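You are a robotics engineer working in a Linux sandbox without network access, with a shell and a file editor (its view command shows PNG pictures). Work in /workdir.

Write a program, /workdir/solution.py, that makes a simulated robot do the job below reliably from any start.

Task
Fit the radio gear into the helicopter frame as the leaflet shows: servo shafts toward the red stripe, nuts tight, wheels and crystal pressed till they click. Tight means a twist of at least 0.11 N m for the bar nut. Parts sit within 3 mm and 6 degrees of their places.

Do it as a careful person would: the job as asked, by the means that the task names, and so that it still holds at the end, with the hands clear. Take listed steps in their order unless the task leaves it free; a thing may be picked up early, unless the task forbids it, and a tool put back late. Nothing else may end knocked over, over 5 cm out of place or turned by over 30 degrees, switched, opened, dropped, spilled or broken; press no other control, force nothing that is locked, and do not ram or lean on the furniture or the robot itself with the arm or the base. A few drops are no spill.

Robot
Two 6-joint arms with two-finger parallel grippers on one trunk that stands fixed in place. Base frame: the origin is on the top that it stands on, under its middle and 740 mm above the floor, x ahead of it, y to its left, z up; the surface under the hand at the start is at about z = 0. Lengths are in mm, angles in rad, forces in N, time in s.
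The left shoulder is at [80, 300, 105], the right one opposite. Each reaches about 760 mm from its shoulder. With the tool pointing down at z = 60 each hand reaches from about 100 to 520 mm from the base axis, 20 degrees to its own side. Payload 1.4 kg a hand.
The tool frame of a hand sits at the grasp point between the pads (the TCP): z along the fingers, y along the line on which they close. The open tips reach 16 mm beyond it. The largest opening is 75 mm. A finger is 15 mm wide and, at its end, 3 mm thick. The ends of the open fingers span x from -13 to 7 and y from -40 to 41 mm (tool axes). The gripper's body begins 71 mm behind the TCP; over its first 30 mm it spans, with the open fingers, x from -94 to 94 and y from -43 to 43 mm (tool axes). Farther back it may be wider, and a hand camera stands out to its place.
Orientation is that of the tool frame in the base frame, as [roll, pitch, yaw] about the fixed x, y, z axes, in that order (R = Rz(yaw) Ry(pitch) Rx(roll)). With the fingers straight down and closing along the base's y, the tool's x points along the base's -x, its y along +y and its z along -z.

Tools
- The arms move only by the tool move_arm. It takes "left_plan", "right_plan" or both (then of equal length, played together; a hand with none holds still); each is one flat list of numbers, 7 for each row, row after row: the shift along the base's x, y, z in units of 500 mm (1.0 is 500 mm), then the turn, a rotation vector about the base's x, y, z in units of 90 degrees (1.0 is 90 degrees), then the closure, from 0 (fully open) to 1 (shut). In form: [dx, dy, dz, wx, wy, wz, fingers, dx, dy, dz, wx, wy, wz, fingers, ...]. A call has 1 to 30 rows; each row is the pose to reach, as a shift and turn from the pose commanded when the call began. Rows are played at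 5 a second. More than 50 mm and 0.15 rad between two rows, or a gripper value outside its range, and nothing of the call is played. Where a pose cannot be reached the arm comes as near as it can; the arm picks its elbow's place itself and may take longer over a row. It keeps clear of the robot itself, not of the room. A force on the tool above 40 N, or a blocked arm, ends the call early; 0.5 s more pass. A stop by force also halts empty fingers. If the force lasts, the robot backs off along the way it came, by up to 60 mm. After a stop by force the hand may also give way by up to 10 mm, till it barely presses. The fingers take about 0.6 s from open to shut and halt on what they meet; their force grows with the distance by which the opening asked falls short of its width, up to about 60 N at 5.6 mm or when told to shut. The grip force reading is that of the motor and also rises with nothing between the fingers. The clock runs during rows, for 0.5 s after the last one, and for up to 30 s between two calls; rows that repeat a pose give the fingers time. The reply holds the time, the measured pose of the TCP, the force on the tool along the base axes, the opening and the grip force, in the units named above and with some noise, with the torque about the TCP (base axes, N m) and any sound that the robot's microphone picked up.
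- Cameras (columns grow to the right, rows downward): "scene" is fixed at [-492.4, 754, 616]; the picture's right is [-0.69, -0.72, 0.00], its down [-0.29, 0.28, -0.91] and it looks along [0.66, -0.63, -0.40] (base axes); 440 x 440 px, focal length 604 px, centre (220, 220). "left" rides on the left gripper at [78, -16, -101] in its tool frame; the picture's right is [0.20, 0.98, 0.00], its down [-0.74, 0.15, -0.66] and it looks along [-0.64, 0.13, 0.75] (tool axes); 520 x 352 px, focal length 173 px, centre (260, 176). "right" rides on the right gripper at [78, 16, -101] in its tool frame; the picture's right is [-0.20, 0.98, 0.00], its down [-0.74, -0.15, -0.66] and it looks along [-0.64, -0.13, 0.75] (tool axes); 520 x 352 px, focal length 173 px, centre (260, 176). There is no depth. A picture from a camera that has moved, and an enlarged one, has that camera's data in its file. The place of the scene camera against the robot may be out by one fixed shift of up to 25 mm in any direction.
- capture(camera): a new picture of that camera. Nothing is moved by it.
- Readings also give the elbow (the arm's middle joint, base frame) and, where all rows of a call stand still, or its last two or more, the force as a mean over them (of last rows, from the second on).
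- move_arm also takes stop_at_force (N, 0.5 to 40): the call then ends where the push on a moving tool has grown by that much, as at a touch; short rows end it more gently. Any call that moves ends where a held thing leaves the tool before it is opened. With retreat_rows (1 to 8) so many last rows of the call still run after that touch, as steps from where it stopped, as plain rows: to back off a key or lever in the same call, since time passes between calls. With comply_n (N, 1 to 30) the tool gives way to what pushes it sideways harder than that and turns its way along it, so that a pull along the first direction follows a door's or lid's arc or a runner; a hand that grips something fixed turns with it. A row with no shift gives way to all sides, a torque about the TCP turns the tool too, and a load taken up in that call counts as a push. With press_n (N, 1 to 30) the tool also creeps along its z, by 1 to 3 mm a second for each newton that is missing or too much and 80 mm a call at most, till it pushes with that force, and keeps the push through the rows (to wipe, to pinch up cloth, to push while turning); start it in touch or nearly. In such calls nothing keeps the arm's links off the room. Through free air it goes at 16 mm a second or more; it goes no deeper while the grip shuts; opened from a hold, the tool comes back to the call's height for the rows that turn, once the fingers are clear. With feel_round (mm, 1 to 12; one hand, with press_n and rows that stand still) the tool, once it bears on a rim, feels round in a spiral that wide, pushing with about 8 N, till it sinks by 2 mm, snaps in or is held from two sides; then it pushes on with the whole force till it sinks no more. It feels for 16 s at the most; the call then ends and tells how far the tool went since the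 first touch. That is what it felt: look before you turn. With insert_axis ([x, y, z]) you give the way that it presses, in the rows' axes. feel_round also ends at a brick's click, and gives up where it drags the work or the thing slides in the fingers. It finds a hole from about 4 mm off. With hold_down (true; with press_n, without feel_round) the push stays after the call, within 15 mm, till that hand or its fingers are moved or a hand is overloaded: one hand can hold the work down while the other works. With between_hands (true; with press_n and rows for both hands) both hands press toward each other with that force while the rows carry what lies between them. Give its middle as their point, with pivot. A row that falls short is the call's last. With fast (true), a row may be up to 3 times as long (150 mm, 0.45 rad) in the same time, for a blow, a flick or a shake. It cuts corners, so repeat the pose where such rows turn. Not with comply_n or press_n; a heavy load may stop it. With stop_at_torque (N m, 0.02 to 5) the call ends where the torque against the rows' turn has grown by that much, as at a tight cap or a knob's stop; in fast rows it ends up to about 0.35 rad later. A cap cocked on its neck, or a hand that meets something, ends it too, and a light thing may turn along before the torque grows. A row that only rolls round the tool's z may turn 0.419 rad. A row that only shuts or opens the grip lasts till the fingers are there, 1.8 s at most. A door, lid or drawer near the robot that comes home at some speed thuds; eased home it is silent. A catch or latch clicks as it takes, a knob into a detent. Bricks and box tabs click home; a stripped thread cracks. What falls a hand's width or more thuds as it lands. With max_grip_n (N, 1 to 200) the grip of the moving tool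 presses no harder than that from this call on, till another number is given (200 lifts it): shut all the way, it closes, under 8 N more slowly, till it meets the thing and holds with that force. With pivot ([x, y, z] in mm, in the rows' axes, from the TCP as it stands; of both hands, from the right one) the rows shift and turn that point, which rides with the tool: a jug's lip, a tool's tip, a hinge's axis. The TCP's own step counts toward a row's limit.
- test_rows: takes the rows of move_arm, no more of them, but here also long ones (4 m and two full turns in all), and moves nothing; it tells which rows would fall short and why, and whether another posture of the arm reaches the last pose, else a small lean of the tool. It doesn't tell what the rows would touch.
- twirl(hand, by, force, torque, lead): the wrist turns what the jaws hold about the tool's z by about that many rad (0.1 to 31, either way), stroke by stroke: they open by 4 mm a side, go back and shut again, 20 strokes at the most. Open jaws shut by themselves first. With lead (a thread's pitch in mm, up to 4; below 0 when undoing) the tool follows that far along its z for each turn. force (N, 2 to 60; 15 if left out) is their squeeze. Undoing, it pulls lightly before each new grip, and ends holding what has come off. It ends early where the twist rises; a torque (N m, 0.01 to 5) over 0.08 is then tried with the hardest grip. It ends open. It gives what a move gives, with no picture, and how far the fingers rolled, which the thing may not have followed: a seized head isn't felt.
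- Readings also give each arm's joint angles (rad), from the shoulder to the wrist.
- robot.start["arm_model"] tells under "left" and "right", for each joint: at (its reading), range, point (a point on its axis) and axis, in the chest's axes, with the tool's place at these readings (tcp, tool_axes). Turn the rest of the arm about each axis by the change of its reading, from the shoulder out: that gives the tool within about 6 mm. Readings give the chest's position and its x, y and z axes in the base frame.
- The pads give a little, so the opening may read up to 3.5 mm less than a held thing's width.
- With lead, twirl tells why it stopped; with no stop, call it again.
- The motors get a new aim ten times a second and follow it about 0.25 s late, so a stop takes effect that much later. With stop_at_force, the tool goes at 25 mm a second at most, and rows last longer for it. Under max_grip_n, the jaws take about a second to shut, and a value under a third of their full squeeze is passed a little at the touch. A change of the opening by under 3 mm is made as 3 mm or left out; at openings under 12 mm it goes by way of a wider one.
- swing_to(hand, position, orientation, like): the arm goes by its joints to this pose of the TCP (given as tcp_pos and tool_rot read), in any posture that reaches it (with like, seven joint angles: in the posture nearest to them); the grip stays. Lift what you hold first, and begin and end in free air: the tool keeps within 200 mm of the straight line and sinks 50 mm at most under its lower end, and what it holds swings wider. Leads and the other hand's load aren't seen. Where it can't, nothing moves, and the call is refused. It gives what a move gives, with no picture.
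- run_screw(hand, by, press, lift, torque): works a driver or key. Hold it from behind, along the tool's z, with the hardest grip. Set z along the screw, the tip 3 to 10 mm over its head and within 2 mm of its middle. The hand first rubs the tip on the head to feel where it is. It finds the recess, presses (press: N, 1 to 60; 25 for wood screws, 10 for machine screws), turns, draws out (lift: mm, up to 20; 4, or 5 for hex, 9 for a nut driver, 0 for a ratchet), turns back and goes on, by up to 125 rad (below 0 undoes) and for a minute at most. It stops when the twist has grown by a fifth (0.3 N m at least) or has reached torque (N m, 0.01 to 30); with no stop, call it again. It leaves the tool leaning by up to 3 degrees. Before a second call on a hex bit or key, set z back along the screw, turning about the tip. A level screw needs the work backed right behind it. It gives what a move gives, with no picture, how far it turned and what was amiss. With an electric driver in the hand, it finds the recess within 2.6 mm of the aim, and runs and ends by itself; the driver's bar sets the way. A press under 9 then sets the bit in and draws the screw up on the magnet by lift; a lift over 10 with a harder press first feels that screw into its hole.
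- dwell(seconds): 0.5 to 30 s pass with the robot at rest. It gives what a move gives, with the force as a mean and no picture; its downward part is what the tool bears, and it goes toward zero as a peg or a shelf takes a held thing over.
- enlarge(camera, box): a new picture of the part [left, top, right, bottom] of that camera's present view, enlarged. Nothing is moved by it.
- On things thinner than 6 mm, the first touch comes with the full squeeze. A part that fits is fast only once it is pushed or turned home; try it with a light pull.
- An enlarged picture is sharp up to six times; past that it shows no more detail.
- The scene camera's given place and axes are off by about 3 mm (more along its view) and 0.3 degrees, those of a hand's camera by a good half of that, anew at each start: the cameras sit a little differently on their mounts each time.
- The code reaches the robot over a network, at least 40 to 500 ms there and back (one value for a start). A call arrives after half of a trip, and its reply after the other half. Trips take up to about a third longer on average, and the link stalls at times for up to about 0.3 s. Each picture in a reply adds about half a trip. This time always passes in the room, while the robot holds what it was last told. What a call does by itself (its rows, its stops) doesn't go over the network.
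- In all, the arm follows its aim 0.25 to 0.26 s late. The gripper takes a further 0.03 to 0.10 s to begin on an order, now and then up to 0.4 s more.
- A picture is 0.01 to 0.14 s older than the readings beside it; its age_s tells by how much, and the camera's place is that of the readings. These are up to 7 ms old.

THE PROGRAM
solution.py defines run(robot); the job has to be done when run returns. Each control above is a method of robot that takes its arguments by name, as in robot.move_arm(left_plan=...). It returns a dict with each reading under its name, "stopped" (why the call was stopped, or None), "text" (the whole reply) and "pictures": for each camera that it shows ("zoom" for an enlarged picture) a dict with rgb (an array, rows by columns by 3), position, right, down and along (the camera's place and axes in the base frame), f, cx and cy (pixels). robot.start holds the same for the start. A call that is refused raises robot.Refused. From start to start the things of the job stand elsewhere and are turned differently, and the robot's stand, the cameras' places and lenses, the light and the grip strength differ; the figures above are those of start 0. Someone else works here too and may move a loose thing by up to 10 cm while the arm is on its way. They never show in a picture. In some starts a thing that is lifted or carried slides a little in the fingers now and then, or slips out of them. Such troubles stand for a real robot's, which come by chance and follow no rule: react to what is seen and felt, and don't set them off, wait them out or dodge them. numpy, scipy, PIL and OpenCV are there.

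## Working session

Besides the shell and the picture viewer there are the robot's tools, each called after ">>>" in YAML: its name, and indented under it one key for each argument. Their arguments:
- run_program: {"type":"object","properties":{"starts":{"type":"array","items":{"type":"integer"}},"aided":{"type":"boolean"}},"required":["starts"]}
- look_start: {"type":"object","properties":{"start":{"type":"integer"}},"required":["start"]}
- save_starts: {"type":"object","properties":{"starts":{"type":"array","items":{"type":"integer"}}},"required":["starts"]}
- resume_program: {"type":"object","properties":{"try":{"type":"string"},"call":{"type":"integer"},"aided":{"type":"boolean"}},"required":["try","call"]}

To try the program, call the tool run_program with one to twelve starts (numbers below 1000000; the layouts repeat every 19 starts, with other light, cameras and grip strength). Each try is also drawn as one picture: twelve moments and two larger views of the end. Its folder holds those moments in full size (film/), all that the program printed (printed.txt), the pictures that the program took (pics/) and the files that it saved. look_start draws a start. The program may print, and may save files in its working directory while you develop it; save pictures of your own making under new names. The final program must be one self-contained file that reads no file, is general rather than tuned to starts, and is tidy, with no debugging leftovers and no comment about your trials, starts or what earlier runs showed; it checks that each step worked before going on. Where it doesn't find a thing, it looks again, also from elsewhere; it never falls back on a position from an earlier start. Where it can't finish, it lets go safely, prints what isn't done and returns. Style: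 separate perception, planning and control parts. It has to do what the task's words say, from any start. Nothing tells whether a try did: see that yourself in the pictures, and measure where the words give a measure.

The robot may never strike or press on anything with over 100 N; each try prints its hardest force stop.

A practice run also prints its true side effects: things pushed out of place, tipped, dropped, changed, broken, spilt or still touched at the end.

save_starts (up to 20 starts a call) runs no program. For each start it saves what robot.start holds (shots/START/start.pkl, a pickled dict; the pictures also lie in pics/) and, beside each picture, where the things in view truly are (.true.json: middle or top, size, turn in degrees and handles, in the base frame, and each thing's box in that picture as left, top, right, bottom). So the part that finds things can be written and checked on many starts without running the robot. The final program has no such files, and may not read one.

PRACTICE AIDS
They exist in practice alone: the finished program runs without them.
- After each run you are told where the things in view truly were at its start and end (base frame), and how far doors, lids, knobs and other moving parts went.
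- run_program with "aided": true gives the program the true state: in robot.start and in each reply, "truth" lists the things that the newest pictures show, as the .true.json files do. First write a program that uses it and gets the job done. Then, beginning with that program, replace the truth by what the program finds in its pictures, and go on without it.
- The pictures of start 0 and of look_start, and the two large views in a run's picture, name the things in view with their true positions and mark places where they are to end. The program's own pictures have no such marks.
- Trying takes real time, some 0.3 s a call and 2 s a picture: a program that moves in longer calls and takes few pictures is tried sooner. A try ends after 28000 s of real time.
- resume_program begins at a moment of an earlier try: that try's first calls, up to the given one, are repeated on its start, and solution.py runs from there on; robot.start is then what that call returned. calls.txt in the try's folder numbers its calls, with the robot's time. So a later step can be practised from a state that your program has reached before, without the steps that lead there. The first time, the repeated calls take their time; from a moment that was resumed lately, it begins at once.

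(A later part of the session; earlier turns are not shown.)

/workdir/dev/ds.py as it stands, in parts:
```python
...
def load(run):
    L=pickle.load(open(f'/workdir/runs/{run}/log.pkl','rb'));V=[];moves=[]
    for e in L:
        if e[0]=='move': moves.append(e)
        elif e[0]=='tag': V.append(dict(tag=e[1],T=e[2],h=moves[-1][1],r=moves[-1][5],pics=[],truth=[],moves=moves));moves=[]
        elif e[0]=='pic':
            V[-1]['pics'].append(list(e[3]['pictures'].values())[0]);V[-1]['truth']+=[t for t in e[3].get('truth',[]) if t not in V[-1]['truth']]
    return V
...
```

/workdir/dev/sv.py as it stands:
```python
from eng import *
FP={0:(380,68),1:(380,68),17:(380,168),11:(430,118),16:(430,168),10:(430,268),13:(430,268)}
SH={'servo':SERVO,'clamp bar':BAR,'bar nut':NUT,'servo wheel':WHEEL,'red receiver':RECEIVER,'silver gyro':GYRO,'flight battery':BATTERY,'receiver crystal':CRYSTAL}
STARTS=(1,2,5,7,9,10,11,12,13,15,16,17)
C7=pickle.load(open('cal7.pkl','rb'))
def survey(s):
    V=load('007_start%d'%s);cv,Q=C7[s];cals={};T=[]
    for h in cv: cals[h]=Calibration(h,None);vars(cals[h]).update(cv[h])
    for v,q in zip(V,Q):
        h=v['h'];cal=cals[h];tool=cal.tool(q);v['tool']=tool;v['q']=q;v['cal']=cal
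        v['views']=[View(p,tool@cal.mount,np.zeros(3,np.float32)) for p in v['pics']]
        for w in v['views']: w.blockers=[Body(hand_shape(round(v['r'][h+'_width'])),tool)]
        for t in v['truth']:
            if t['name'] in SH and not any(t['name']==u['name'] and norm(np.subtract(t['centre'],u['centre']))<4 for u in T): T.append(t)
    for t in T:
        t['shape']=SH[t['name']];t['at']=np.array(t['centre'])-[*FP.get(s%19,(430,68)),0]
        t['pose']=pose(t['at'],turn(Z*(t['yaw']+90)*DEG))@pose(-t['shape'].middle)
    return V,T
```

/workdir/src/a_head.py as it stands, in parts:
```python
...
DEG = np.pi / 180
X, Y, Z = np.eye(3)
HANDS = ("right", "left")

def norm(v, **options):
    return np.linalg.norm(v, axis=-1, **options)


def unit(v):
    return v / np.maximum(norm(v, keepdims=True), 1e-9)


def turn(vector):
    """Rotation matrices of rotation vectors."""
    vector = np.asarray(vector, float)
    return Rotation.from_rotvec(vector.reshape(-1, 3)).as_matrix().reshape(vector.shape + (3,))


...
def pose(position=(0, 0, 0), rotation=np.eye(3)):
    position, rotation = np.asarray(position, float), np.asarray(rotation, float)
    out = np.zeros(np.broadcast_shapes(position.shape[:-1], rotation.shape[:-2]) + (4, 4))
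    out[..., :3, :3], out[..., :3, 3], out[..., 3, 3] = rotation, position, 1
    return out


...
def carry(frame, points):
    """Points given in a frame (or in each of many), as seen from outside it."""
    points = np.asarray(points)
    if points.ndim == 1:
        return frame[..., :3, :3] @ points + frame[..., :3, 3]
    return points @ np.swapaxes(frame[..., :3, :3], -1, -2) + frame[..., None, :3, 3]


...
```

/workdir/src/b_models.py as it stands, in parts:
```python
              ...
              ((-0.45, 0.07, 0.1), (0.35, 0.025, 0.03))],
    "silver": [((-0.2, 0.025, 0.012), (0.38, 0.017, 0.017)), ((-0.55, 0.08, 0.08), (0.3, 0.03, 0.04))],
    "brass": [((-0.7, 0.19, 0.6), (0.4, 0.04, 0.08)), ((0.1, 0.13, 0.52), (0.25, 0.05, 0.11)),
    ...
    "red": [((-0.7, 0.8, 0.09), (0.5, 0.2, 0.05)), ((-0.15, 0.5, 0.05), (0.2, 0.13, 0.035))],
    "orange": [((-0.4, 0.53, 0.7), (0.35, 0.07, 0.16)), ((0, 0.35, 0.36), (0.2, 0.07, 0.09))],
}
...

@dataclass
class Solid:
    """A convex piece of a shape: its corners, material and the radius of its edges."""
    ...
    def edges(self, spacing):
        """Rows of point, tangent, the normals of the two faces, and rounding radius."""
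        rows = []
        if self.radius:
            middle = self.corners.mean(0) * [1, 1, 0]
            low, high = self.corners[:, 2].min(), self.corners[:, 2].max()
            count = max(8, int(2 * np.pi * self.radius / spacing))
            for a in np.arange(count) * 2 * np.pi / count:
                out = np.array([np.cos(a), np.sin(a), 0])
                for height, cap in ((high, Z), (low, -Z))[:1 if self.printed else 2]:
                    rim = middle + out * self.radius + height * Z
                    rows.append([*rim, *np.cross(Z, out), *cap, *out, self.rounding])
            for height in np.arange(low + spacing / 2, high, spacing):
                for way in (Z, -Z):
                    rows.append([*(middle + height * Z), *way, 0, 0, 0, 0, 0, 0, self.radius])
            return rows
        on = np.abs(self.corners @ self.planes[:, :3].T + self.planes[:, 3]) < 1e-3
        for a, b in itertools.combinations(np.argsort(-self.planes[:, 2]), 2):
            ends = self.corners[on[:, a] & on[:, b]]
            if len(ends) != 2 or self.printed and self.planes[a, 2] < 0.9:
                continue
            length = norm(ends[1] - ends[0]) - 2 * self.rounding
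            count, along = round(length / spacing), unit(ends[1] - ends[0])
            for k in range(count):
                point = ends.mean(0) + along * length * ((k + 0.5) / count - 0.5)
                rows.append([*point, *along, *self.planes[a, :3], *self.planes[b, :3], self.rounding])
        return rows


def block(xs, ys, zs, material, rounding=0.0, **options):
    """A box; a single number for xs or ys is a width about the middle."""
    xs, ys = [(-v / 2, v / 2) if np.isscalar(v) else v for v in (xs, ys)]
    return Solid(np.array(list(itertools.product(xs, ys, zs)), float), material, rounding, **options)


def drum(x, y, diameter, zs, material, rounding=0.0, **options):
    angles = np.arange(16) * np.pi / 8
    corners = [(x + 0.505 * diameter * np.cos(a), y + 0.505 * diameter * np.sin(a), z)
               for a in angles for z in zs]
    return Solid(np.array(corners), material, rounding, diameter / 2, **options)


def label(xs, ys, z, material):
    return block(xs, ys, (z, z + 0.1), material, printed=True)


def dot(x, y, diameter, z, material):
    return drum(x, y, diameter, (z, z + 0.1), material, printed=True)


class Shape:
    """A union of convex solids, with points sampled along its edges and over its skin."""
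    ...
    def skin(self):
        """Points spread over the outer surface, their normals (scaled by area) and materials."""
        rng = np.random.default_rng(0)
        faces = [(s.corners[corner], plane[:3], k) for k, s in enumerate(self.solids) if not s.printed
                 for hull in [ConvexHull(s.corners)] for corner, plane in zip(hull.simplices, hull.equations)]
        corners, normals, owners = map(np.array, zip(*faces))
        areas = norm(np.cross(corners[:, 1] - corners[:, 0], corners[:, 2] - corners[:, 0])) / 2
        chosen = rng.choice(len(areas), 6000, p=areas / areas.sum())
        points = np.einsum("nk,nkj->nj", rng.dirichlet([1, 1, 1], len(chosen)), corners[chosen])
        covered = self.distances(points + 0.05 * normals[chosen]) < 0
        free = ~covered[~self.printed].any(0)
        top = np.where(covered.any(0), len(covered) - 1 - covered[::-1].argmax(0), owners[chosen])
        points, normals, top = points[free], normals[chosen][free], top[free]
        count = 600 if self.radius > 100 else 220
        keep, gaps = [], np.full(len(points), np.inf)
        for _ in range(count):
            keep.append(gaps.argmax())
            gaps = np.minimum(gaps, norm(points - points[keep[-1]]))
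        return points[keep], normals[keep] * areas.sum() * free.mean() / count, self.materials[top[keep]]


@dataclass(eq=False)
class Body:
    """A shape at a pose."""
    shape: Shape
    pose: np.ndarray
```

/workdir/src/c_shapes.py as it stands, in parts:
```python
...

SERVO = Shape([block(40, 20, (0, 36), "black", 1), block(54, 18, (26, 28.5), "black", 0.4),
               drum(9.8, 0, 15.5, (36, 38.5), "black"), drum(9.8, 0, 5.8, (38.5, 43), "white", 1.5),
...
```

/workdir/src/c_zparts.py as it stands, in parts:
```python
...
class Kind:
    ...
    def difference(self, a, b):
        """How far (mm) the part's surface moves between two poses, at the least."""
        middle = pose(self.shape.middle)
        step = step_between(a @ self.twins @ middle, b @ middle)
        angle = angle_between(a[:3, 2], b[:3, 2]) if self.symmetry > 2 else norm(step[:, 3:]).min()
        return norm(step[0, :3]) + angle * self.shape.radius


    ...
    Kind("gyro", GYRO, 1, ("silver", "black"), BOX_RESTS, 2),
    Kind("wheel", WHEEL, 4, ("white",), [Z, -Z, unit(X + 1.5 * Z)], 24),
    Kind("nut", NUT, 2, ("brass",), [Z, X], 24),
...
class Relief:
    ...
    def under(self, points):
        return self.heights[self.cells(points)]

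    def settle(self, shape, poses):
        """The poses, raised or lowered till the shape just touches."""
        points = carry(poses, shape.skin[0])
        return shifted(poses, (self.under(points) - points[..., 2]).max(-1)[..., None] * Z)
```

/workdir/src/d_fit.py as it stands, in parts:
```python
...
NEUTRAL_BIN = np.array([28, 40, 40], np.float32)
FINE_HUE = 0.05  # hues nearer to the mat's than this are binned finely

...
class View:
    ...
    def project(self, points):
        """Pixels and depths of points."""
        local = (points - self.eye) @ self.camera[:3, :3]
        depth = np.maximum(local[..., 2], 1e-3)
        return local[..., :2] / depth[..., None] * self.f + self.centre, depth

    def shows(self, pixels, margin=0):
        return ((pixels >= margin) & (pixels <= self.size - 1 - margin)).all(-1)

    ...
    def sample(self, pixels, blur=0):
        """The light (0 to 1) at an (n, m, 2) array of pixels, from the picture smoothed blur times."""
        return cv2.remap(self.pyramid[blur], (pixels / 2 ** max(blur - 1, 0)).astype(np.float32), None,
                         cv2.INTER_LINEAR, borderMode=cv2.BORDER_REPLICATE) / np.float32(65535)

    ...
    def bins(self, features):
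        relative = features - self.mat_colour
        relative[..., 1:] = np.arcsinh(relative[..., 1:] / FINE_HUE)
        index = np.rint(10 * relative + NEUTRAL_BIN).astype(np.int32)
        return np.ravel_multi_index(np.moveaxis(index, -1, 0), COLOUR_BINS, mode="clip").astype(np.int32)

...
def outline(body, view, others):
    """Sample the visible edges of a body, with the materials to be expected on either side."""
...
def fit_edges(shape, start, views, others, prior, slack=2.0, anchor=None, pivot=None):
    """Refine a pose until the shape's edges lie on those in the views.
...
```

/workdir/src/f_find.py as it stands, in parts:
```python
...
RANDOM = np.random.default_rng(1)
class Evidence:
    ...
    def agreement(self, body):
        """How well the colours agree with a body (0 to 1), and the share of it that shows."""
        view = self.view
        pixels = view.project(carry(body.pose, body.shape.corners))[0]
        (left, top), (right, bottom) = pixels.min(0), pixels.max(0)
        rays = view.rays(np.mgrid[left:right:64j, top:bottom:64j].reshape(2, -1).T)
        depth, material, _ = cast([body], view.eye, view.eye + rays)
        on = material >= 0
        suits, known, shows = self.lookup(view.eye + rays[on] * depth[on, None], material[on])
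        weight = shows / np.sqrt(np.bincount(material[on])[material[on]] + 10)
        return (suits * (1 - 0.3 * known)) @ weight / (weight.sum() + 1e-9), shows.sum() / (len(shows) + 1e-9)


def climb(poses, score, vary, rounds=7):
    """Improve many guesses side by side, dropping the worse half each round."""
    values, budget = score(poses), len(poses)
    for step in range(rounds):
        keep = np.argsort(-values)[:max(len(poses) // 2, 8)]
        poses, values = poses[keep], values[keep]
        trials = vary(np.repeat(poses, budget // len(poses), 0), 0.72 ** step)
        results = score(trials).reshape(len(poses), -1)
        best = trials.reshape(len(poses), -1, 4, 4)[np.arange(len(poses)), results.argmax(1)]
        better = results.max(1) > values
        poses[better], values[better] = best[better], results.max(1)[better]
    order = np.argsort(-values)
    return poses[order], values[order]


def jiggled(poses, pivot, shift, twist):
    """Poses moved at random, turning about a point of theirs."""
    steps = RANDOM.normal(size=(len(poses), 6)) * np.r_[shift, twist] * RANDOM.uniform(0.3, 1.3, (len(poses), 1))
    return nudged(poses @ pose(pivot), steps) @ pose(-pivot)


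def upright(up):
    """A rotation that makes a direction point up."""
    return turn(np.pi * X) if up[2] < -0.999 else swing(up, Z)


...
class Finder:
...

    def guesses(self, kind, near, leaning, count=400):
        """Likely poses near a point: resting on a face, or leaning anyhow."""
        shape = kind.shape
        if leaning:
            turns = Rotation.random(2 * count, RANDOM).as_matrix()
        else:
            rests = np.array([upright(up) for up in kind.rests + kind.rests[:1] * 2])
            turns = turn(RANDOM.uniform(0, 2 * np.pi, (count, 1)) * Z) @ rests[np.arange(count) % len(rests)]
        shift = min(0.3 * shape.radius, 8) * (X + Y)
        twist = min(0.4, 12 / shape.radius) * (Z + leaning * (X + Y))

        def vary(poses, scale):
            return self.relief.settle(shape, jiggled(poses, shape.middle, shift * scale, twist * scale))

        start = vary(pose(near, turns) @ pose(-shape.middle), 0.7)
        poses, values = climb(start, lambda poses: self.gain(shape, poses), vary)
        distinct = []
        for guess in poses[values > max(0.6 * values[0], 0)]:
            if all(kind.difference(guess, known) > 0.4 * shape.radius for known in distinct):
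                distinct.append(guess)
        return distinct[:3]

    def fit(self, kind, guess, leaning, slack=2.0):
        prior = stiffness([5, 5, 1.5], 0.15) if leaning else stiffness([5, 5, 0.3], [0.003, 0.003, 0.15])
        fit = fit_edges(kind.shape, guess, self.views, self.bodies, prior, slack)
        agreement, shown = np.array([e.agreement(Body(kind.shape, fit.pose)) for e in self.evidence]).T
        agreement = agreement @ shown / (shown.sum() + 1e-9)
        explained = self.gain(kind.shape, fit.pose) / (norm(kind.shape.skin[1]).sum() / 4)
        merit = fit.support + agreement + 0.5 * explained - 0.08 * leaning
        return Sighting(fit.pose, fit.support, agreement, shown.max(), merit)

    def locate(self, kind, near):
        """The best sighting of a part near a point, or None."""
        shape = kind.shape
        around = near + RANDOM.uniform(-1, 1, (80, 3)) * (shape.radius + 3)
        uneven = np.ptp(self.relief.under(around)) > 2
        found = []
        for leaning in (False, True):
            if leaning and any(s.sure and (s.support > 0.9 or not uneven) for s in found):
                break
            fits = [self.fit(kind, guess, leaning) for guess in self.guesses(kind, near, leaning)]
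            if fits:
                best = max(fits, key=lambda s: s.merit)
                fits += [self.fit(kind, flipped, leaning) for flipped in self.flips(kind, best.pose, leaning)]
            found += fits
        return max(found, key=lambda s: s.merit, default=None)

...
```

View /workdir/pics/a.png

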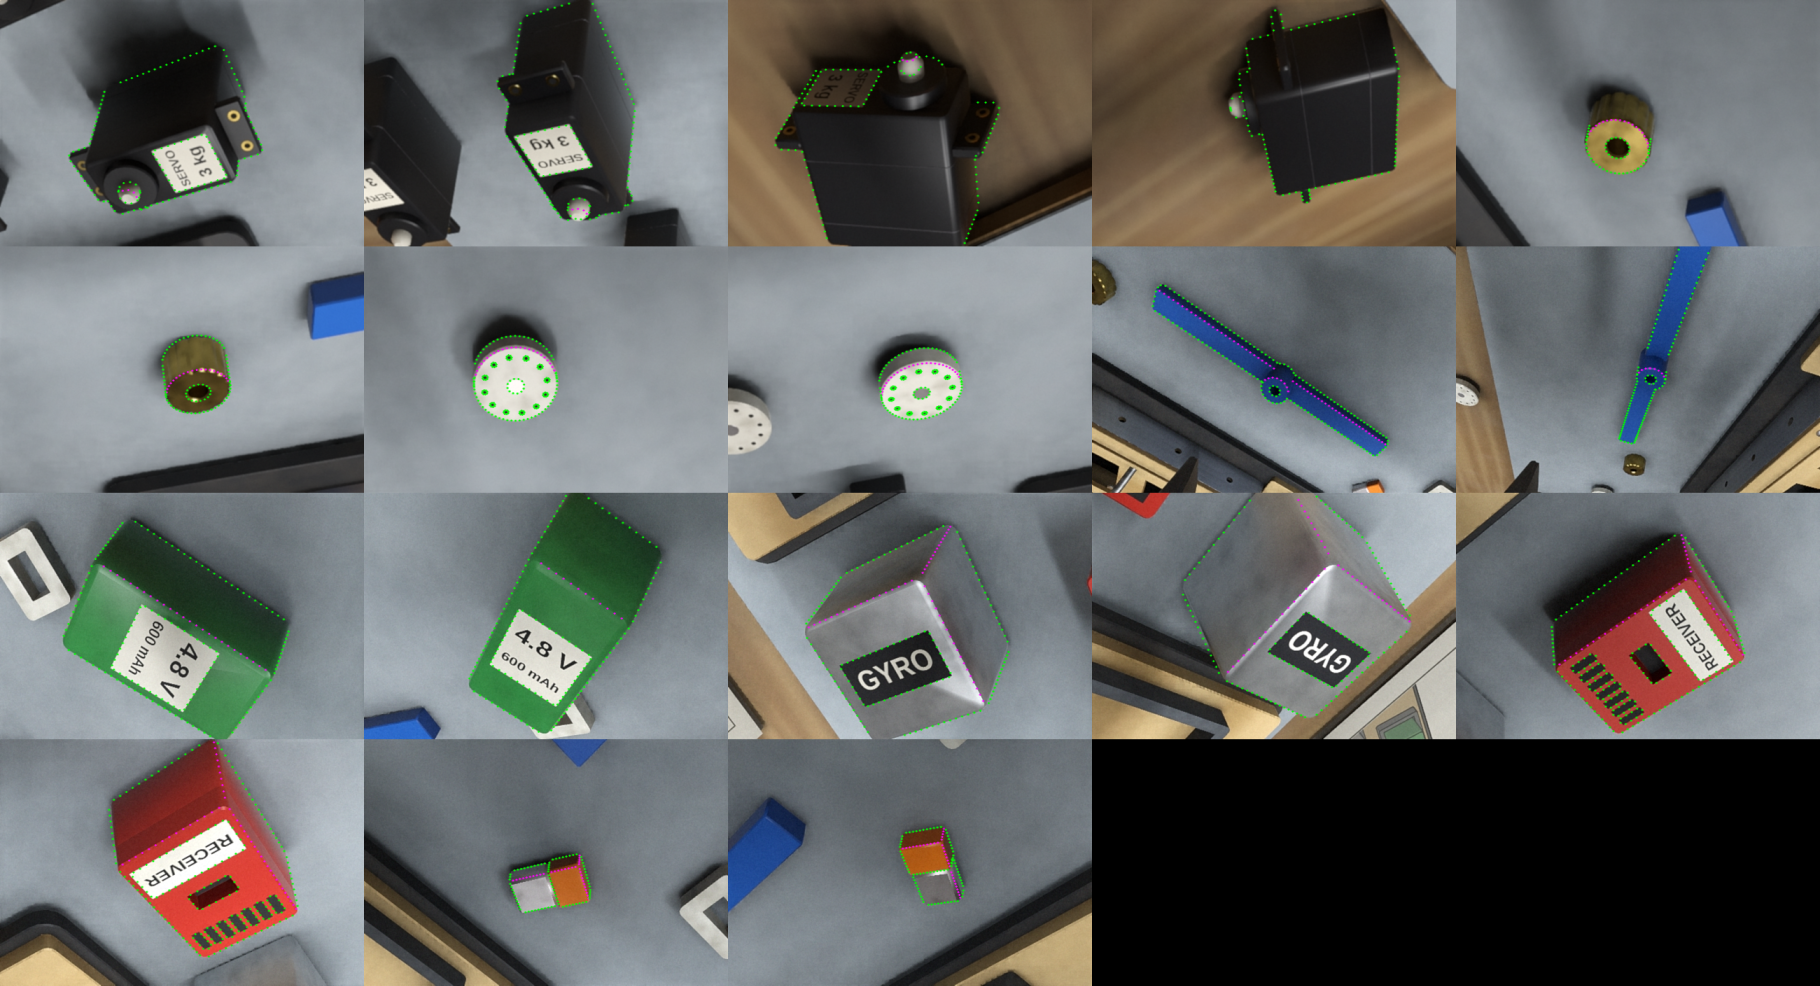

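```bash
cd /workdir && python3 - <<'E'
p='src/c_shapes.py';s=open(p).read()
a=s.index('SERVO = Shape')
s=s[:a]+'''SHAFT = 9.5
WHEEL_DOTS = carry(pose(rotation=turn(np.arange(12)[:, None] * np.pi / 6 * Z)), [8.8, 0, 9])
SERVO = Shape([block(40, 20, (0, 36), "black", 1), block(54.3, 18.2, (26, 28.5), "black", 0.4),
               drum(SHAFT, 0, 15.5, (36, 38.5), "black"), drum(SHAFT, 0, 5.8, (38.5, 43), "white", 2),
               label((-17.9, -1.5), 15.4, 36, "white")])
BAR = Shape([block(12, 152, (0, 7), "blue", 0.5), drum(0, 0, 16, (0, 16), "blue", 0.5),
             dot(0, 0, 6.4, 16, "black")])
NUT = Shape([drum(0, 0, 17.7, (0, 11), "brass", 0.5), dot(0, 0, 6.6, 11, "black")], 1.2)
WHEEL = Shape([drum(0, 0, 23, (4, 9), "white", 0.3), drum(0, 0, 10, (0, 4), "white"), dot(0, 0, 4.6, 9, "silver")]
              + [dot(x, y, 1.4, z, "black") for x, y, z in WHEEL_DOTS], 1.2)
RECEIVER = Shape([block(46, 32, (0, 22), "red", 1.2), label((-19.3, -8.3), 27.8, 22, "white"),
                  label(6.7, 12.7, 22, "black")]
                 + [label((11, 19), (y - 1.35, y + 1.35), 22, "black") for y in range(-12, 13, 4)])
GYRO = Shape([block(40, 40, (0, 34), "silver", 2), label(13.9, 29.8, 34, "black")])
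BATTERY = Shape([block(56, 29, (0, 29), "green", 2), label(24.2, 22.2, 29, "white")])
CRYSTAL = Shape([block(5.2, 11.4, (0, 12), "silver", 0.8), block(6, 12, (12, 21), "orange", 0.6)], 1)


'''
open(p,'w').write(s)
p='src/b_models.py';s=open(p).read()
s=s.replace("count = max(8, int(","count = max(4, int(")
s=s.replace('''((0, 0.35, 0.36), (0.2, 0.07, 0.09))],''','''((0, 0.35, 0.36), (0.2, 0.07, 0.09)),
               ((0.15, 0.15, 0.3), (0.12, 0.07, 0.08))],''')
s=s.replace('''((-0.55, 0.08, 0.08), (0.3, 0.03, 0.04))],''','''((-0.55, 0.08, 0.08), (0.3, 0.03, 0.04)),
               ((0.3, 0.02, 0.02), (0.12, 0.02, 0.02))],''')
open(p,'w').write(s)
p='src/d_fit.py';s=open(p).read()
s=s.replace('''        relative = features - self.mat_colour
''','''        burnt = np.clip((features[..., :1] - 5.52) / 0.06, 0, 1)
        relative = features - self.mat_colour - burnt * (PLAIN_MAT - self.mat_colour)
''').replace("FINE_HUE = 0.05","PLAIN_MAT = np.array([5.25, -0.03, -0.02], np.float32)\nFINE_HUE = 0.05")
open(p,'w').write(s)
p='src/c_zparts.py';s=open(p).read()
s=s.replace("unit(X + 1.5 * Z)","unit(X + 1.55 * Z)")
s=s.rstrip()+'''

    def wobble(self, shape, poses):
        """How far (mm) each pose is from resting: afloat, sunk in, or beyond its support."""
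        points = carry(poses, shape.skin[0])
        gaps = points[..., 2] - self.under(points)
        lowest = gaps.min(-1)
        outward = (points - points.mean(-2, keepdims=True)) @ COMPASS.T
        support = (outward - 2 * (gaps - lowest[..., None])[..., None]).max(-2).min(-1)
        return np.maximum(np.abs(lowest) - 3, 0) + np.maximum(-support - 1, 0)


'''
open(p,'w').write(s)
p='src/a_head.py';s=open(p).read()
s=s.replace('HANDS = (','COMPASS = np.array([[np.cos(a), np.sin(a), 0] for a in np.arange(8) * np.pi / 4])\nHANDS = (')
open(p,'w').write(s)
p='src/f_find.py';s=open(p).read()
a=s.index('        weight = shows / np.sqrt');b=s.index('def climb')
s=s[:a]+'''        area = (right - left) * (bottom - top) * (depth[on] / view.f / 63) ** 2
        gain = (suits - 0.8 * known - 0.2) * shows @ area
        return suits @ shows / (shows.sum() + 1e-9), shows.sum() / (len(shows) + 1e-9), gain


'''+s[b:]
s=s.replace('(0 to 1), and the share of it that shows."""','(0 to 1), the share of it that shows, and its gain."""')
s=s.replace('''        poses, values = climb(start, lambda poses: self.gain(shape, poses), vary)
''','''        poses, values = climb(start, score, vary)
''').replace('''        def vary(poses, scale):
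''','''        def score(poses):
            return self.gain(shape, poses) / shape.area - (0.03 * self.relief.wobble(shape, poses) if leaning else 0)

        def vary(poses, scale):
''')
a=s.index('        agreement, shown = np.array(');b=s.index('    def locate')
s=s[:a]+'''        if shape is WHEEL:
            fit = fit_edges(shape, dots_aligned(fit.pose, self.views), self.views, self.bodies, prior, 0.5)
        agreement, shown, gain = np.array([e.agreement(Body(shape, fit.pose)) for e in self.evidence]).T
        edges = (fit.support - 0.45) * fit.count * shape.spacing / len(self.views) / (6 * shape.radius)
        likely = 0.1 * (fit.pose[2, 2] > 0.8) - leaning * (0.1 + 0.03 * self.relief.wobble(shape, fit.pose))
        return Sighting(fit.pose, fit.support, agreement @ shown / (shown.sum() + 1e-9), shown.max(),
                        edges + gain.mean() / shape.area + likely)

'''+s[b:]
s=s.replace("        fit = fit_edges(kind.shape, guess,","        shape = kind.shape\n        fit = fit_edges(shape, guess,")
s=s.replace('''@dataclass
class Sighting''','''def dots_aligned(frame, views):
    """A wheel's pose, turned about its axis till its dots lie on the dark spots of the views."""
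    turned = frame @ pose(rotation=turn(np.arange(-15, 15, 2)[:, None] * DEG * Z))
    light = sum(view.sample(view.project(carry(turned, WHEEL_DOTS))[0], 1).sum((1, 2)) for view in views)
    return turned[light.argmin()]


@dataclass
class Sighting''')
open(p,'w').write(s)
p='src/b_models.py';s=open(p).read()
s=s.replace('''self.materials[top[keep]]
''','''self.materials[top[keep]]

    @cached_property
    def area(self):
        """The mean area of the outline."""
        return norm(self.skin[1]).sum() / 4
''')
open(p,'w').write(s)
E
cd dev; python3 j3.py 1 2 5 7 9 10 11 12 13 15 16 17
```

```text
1 gyro px/mm 1.2 [-0.61 -0.26 -1.02] 180 0 sup 0.74 agr 0.75 sh 1.00
1 nut px/mm 1.7 [-0.32  0.11  2.85] 90 0 sup 0.65 agr 0.76 sh 1.00
2 nut px/mm 1.7 [0.71 0.85 2.94] 90 0 sup 0.65 agr 0.77 sh 1.00
2 nut px/mm 1.7 [ 0.21 -0.29  2.8 ] 90 0 sup 0.65 agr 0.73 sh 1.00
2 wheel px/mm 1.2 [ 0.21 -0.22 -0.36] 180 0 sup 1.00 agr 0.67 sh 1.00
5 wheel px/mm 0.9 [-2.47 -0.8  -0.93] 180 0 sup 0.79 agr 0.95 sh 1.00
5 wheel px/mm 0.9 [-0.6  -2.81 -0.8 ] 180 0 sup 0.74 agr 0.85 sh 1.00
7 gyro px/mm 1.2 [ 0.16  0.52 -2.05] 180 0 sup 0.87 agr 0.76 sh 1.00
7 nut px/mm 1.7 [ 0.01 -0.04  2.92] 90 0 sup 0.61 agr 0.76 sh 1.00
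7 nut px/mm 1.7 [ 0.28  0.91 -5.13] 6 0 sup 0.86 agr 0.82 sh 1.00
7 wheel px/mm 1.0 [-0.89 -0.33 -0.91] 83 65 sup 0.71 agr 0.85 sh 1.00
9 nut px/mm 1.7 [-1.01 -0.64  3.04] 90 0 sup 0.57 agr 0.72 sh 1.00
9 nut px/mm 0.9 [-0.36  1.93  3.12] 90 0 sup 0.73 agr 0.92 sh 1.00
9 wheel px/mm 1.1 [-1.23  2.54  8.08] 113 61 sup 0.57 agr 0.65 sh 1.00
9 wheel px/mm 1.5 [-3.94 -0.91 -2.55] 106 73 sup 0.80 agr 0.81 sh 1.00
10 nut px/mm 1.2 [ 0.48 -0.68  2.77] 90 0 sup 0.74 agr 0.71 sh 1.00
10 nut px/mm 1.0 [-1.4  -0.84 -1.11] 90 39 sup 0.75 agr 0.86 sh 1.00
10 wheel px/mm 1.6 [ 1.45 -1.1  -4.1 ] 70 69 sup 0.78 agr 0.80 sh 1.00
11 bar px/mm 1.4 [-0.05 -6.26 -0.17] 0 0 sup 0.66 agr 0.89 sh 0.97
11 gyro px/mm 1.2 [-0.11  1.38  1.98] 90 0 sup 0.60 agr 0.68 sh 1.00
11 nut px/mm 1.4 [0.8  0.67 2.89] 90 0 sup 0.64 agr 0.73 sh 1.00
11 nut px/mm 1.1 [-1.26 -2.65  2.79] 90 0 sup 0.58 agr 0.73 sh 1.00
12 servo px/mm 1.3 [10.41  1.46  4.74] 31 0 sup 0.37 agr 0.79 sh 1.00
12 nut px/mm 1.3 [1.03 2.   3.03] 90 0 sup 0.74 agr 0.73 sh 1.00
12 nut px/mm 1.1 [-0.4   2.06  2.94] 90 0 sup 0.67 agr 0.87 sh 1.00
12 wheel px/mm 1.1 [-0.24 -3.43 -0.95] 180 0 sup 0.78 agr 0.96 sh 1.00
13 servo px/mm 1.6 [-2.69  4.75 14.99] 108 90 sup 0.70 agr 0.80 sh 1.00
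13 gyro px/mm 1.3 [14.01  1.52  2.31] 90 0 sup 0.37 agr 0.64 sh 1.00
13 nut px/mm 1.3 [-0.57 -0.71  2.88] 90 0 sup 0.67 agr 0.80 sh 1.00
13 nut px/mm 1.2 [ 2.01 -0.99  4.72] 65 0 sup 0.58 agr 0.25 sh 1.00
13 wheel px/mm 1.4 [-2.24 -0.36 -0.86] 180 0 sup 0.74 agr 0.95 sh 0.93
15 servo px/mm 1.2 [ 3.9  -1.55 -1.76] 10 0 sup 0.80 agr 0.72 sh 1.00
15 servo px/mm 1.1 [ 1.73 -1.88 -2.  ] 25 25 sup 0.72 agr 0.49 sh 1.00
15 gyro px/mm 1.2 [-0.02  2.43  2.53] 90 0 sup 0.57 agr 0.73 sh 1.00
15 nut px/mm 1.4 [0.58 0.71 2.97] 90 0 sup 0.62 agr 0.72 sh 1.00
15 nut px/mm 1.1 [-1.1  -0.17  2.93] 90 0 sup 0.72 agr 0.91 sh 1.00
15 wheel px/mm 1.2 [ 1.13 -1.34 -0.65] 180 0 sup 1.00 agr 0.96 sh 1.00
15 wheel px/mm 1.0 [ 0.36 -1.11 -0.76] 180 0 sup 0.77 agr 0.89 sh 1.00
15 wheel px/mm 1.1 [-0.4   0.79 -0.61] 180 0 sup 0.91 agr 0.96 sh 1.00
16 nut px/mm 1.5 [-0.91 -0.88  2.85] 90 0 sup 0.67 agr 0.77 sh 1.00
16 nut px/mm 1.1 [1.59 0.24 2.95] 90 0 sup 0.87 agr 0.81 sh 1.00
17 servo px/mm 1.5 [-0.06  4.46 13.45] 82 90 sup 0.69 agr 0.84 sh 0.95
17 nut px/mm 1.3 [0.45 0.33 2.91] 90 0 sup 0.70 agr 0.74 sh 1.00
17 wheel px/mm 1.1 [ 3.71 -1.06 -1.13] 0 0 sup 0.78 agr 0.87 sh 1.00
188 0.24057633475531898
```

```bash
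cd /workdir && python3 - <<'E'
p='src/f_find.py';s=open(p).read()
a=s.index('    def guesses(');b=s.index('    def fit(')
s=s[:a]+'''    def guesses(self, kind, near, rest):
        """Likely poses near a point, with their gains: with a direction up or, for None, leaning anyhow."""
        shape, leaning = kind.shape, rest is None
        if leaning:
            turns = Rotation.random(800, RANDOM).as_matrix()
        else:
            turns = turn(np.linspace(0, 2 * np.pi, 120)[:, None] * Z) @ upright(rest)
        shift = min(0.3 * shape.radius, 8) * (X + Y)
        twist = min(0.4, 12 / shape.radius) * (Z + leaning * (X + Y))

        def score(poses):
            return self.gain(shape, poses) / shape.area - 0.03 * self.relief.wobble(shape, poses)

        def vary(poses, scale):
            return self.relief.settle(shape, jiggled(poses, shape.middle, shift * scale, twist * scale))

        distinct = []
        for guess, value in zip(*climb(vary(pose(near, turns) @ pose(-shape.middle), 0.7), score, vary)):
            if all(kind.difference(guess, known) > 0.4 * shape.radius for known, _ in distinct):
                distinct.append((guess, value))
        return distinct[:4 if leaning else 2]

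'''+s[b:]
s=s.replace('''            fits = [self.fit(kind, guess, leaning) for guess in self.guesses(kind, near, leaning)]
''','''            guesses = [g for rest in ([None] if leaning else kind.rests) for g in self.guesses(kind, near, rest)]
            enough = max(max(value for _, value in guesses) - 0.25, 0.05)
            fits = [self.fit(kind, guess, leaning) for guess, value in guesses if value > enough]
''')
s=s.replace("likely = 0.1 * (fit.pose[2, 2] > 0.8) - leaning * (0.1 + 0.03 * self.relief.wobble(shape, fit.pose))","likely = 0.1 * fit.pose[2, 2] - 0.15 * leaning - 0.03 * self.relief.wobble(shape, fit.pose)")
open(p,'w').write(s)
E
cd dev; python3 j3.py 1 2 5 7 9 10 11 12 13 15 16 17
```

```text
5 wheel px/mm 0.9 [-2.47 -0.81 -0.93] 180 0 sup 0.80 agr 0.95 sh 1.00
7 wheel px/mm 1.0 [-0.87 -0.24 -0.82] 83 65 sup 0.72 agr 0.86 sh 1.00
9 wheel px/mm 1.1 [-0.98  4.92  7.09] 76 61 sup 0.69 agr 0.73 sh 1.00
9 wheel px/mm 1.5 [-3.97 -0.89 -2.48] 106 73 sup 0.81 agr 0.81 sh 1.00
10 nut px/mm 1.0 [-1.3  -0.92 -1.11] 90 39 sup 0.74 agr 0.86 sh 1.00
10 wheel px/mm 1.6 [ 1.48 -1.1  -4.14] 70 69 sup 0.79 agr 0.80 sh 1.00
11 bar px/mm 1.4 [-0.04 -5.97 -0.16] 0 0 sup 0.65 agr 0.89 sh 0.97
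12 servo px/mm 1.3 [ 7.37 -1.24  4.42] 18 0 sup 0.45 agr 0.78 sh 1.00
12 bar px/mm 1.7 [-0.78  7.98 -0.19] 0 0 sup 0.67 agr 0.95 sh 0.82
13 gyro px/mm 1.3 [19.21  1.87 -0.39] 0 0 sup 0.43 agr 0.60 sh 1.00
13 nut px/mm 1.2 [ 1.84 -0.94  4.27] 66 0 sup 0.54 agr 0.25 sh 1.00
15 servo px/mm 1.1 [ 1.33 -1.62  0.13] 23 25 sup 0.71 agr 0.50 sh 1.00
17 servo px/mm 1.5 [ 0.2   4.55 13.28] 81 90 sup 0.70 agr 0.82 sh 0.95
188 0.36965611952127647
```

View /workdir/pics/a.png

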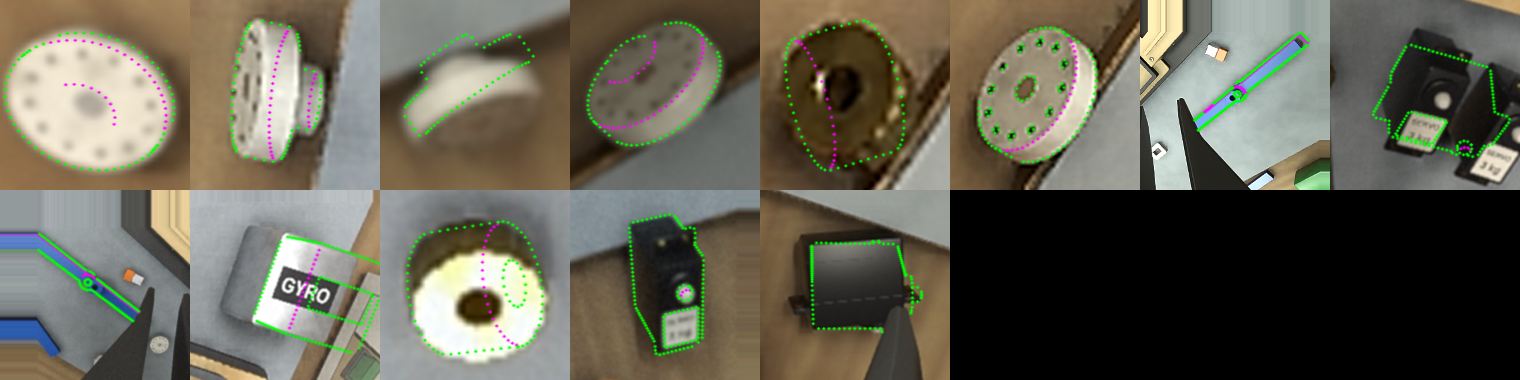

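```bash
cd /workdir && df -h . | tail -1 && du -sh runs && ls runs/007_start5 runs/007_start5/pics | head -20 && head -5 runs/007_start5/calls.txt | cut -c1-200 && cat dev/x2.py && python3 - <<'E'
import json,glob
for s in (0,3,10):
    seen=set()
    for f in glob.glob(f'/workdir/shots/{s}/pics/*.true.json'):
        d=json.load(open(f));d=d if isinstance(d,list) else d.get('things',d)
        for t in d:
            if t['name'] not in seen and not any(k in t['name'] for k in ('servo','bar','gyro','receiver','battery')): seen.add(t['name']);print(s,{k:t[k] for k in ('name','centre','size','yaw') if k in t})
E
```

```text
/dev/vda        252G  3.0G   79G   4% /
1.5G	runs
runs/007_start5:
calls.txt
film
film.png
log.pkl
pics
printed.txt
solution.py

runs/007_start5/pics:
000_left.json
000_left.png
000_right.json
000_right.png
000_scene.json
000_scene.png
009_right.json
009_right.png
010_zoom.json
010_zoom.png
1 1.6 s move_arm
2 3.4 s move_arm
3 5.1 s move_arm
4 7.0 s move_arm
5 12.2 s move_arm
def run(robot):
    A=Arm(robot,'right');B=Arm(robot,'left');rng=np.random.default_rng(1)
    for a,y in((A,-300),(B,300)): a.move([350,y,190],Ry(-25)@DOWN)
    jmove(B,ik('left',np.array([260,380,220.]),Rz(20)@Ry(-35)@DOWN))
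    q0=ik('right',np.array([400,-10,160.]),Rz(20)@Ry(-25)@DOWN);jmove(A,q0)
    b=np.array([7,20,21,15,14,15])*1e-3;out=[]
    def sw(q):
        p,R=fk('right',q);r=robot.swing_to(hand='right',position=p.tolist(),orientation=Rot.from_matrix(R).as_euler('xyz').tolist());A.cp,A.cR=p,R;return r
    for name,kw in (('plain',{}),('swing',None),('comply',dict(comply_n=30)),('stop',dict(stop_at_force=40)),('torque',dict(stop_at_torque=5)),('pivot',dict(pivot=[0,0,0]))):
        sw(q0);amp=.025;n=3
        for s in (np.array([1,1,-1,1,1,1]),):
            for k in range(11):
                t=q0+rng.normal(size=6)*.003;lo=t-s*(amp+b);hi=t+s*b
                if kw is None: sw(lo);r=sw(hi)
                else: play(A,[lo]*2,**kw);r=play(A,[lo+(hi-lo)*(i+1)/n for i in range(n)]+[hi]*2,**kw)
                out.append((name,s[0],hi,r))
    pickle.dump(out,open('rep.pkl','wb'))
3 {'name': 'orange t-shirt', 'centre': [307.0, -376.0, 37.0]}
10 {'name': 'helicopter frame', 'centre': [430.0, 268.0, 45.0], 'size': [300.0, 124.0, 66.0], 'yaw': -90.0}
```

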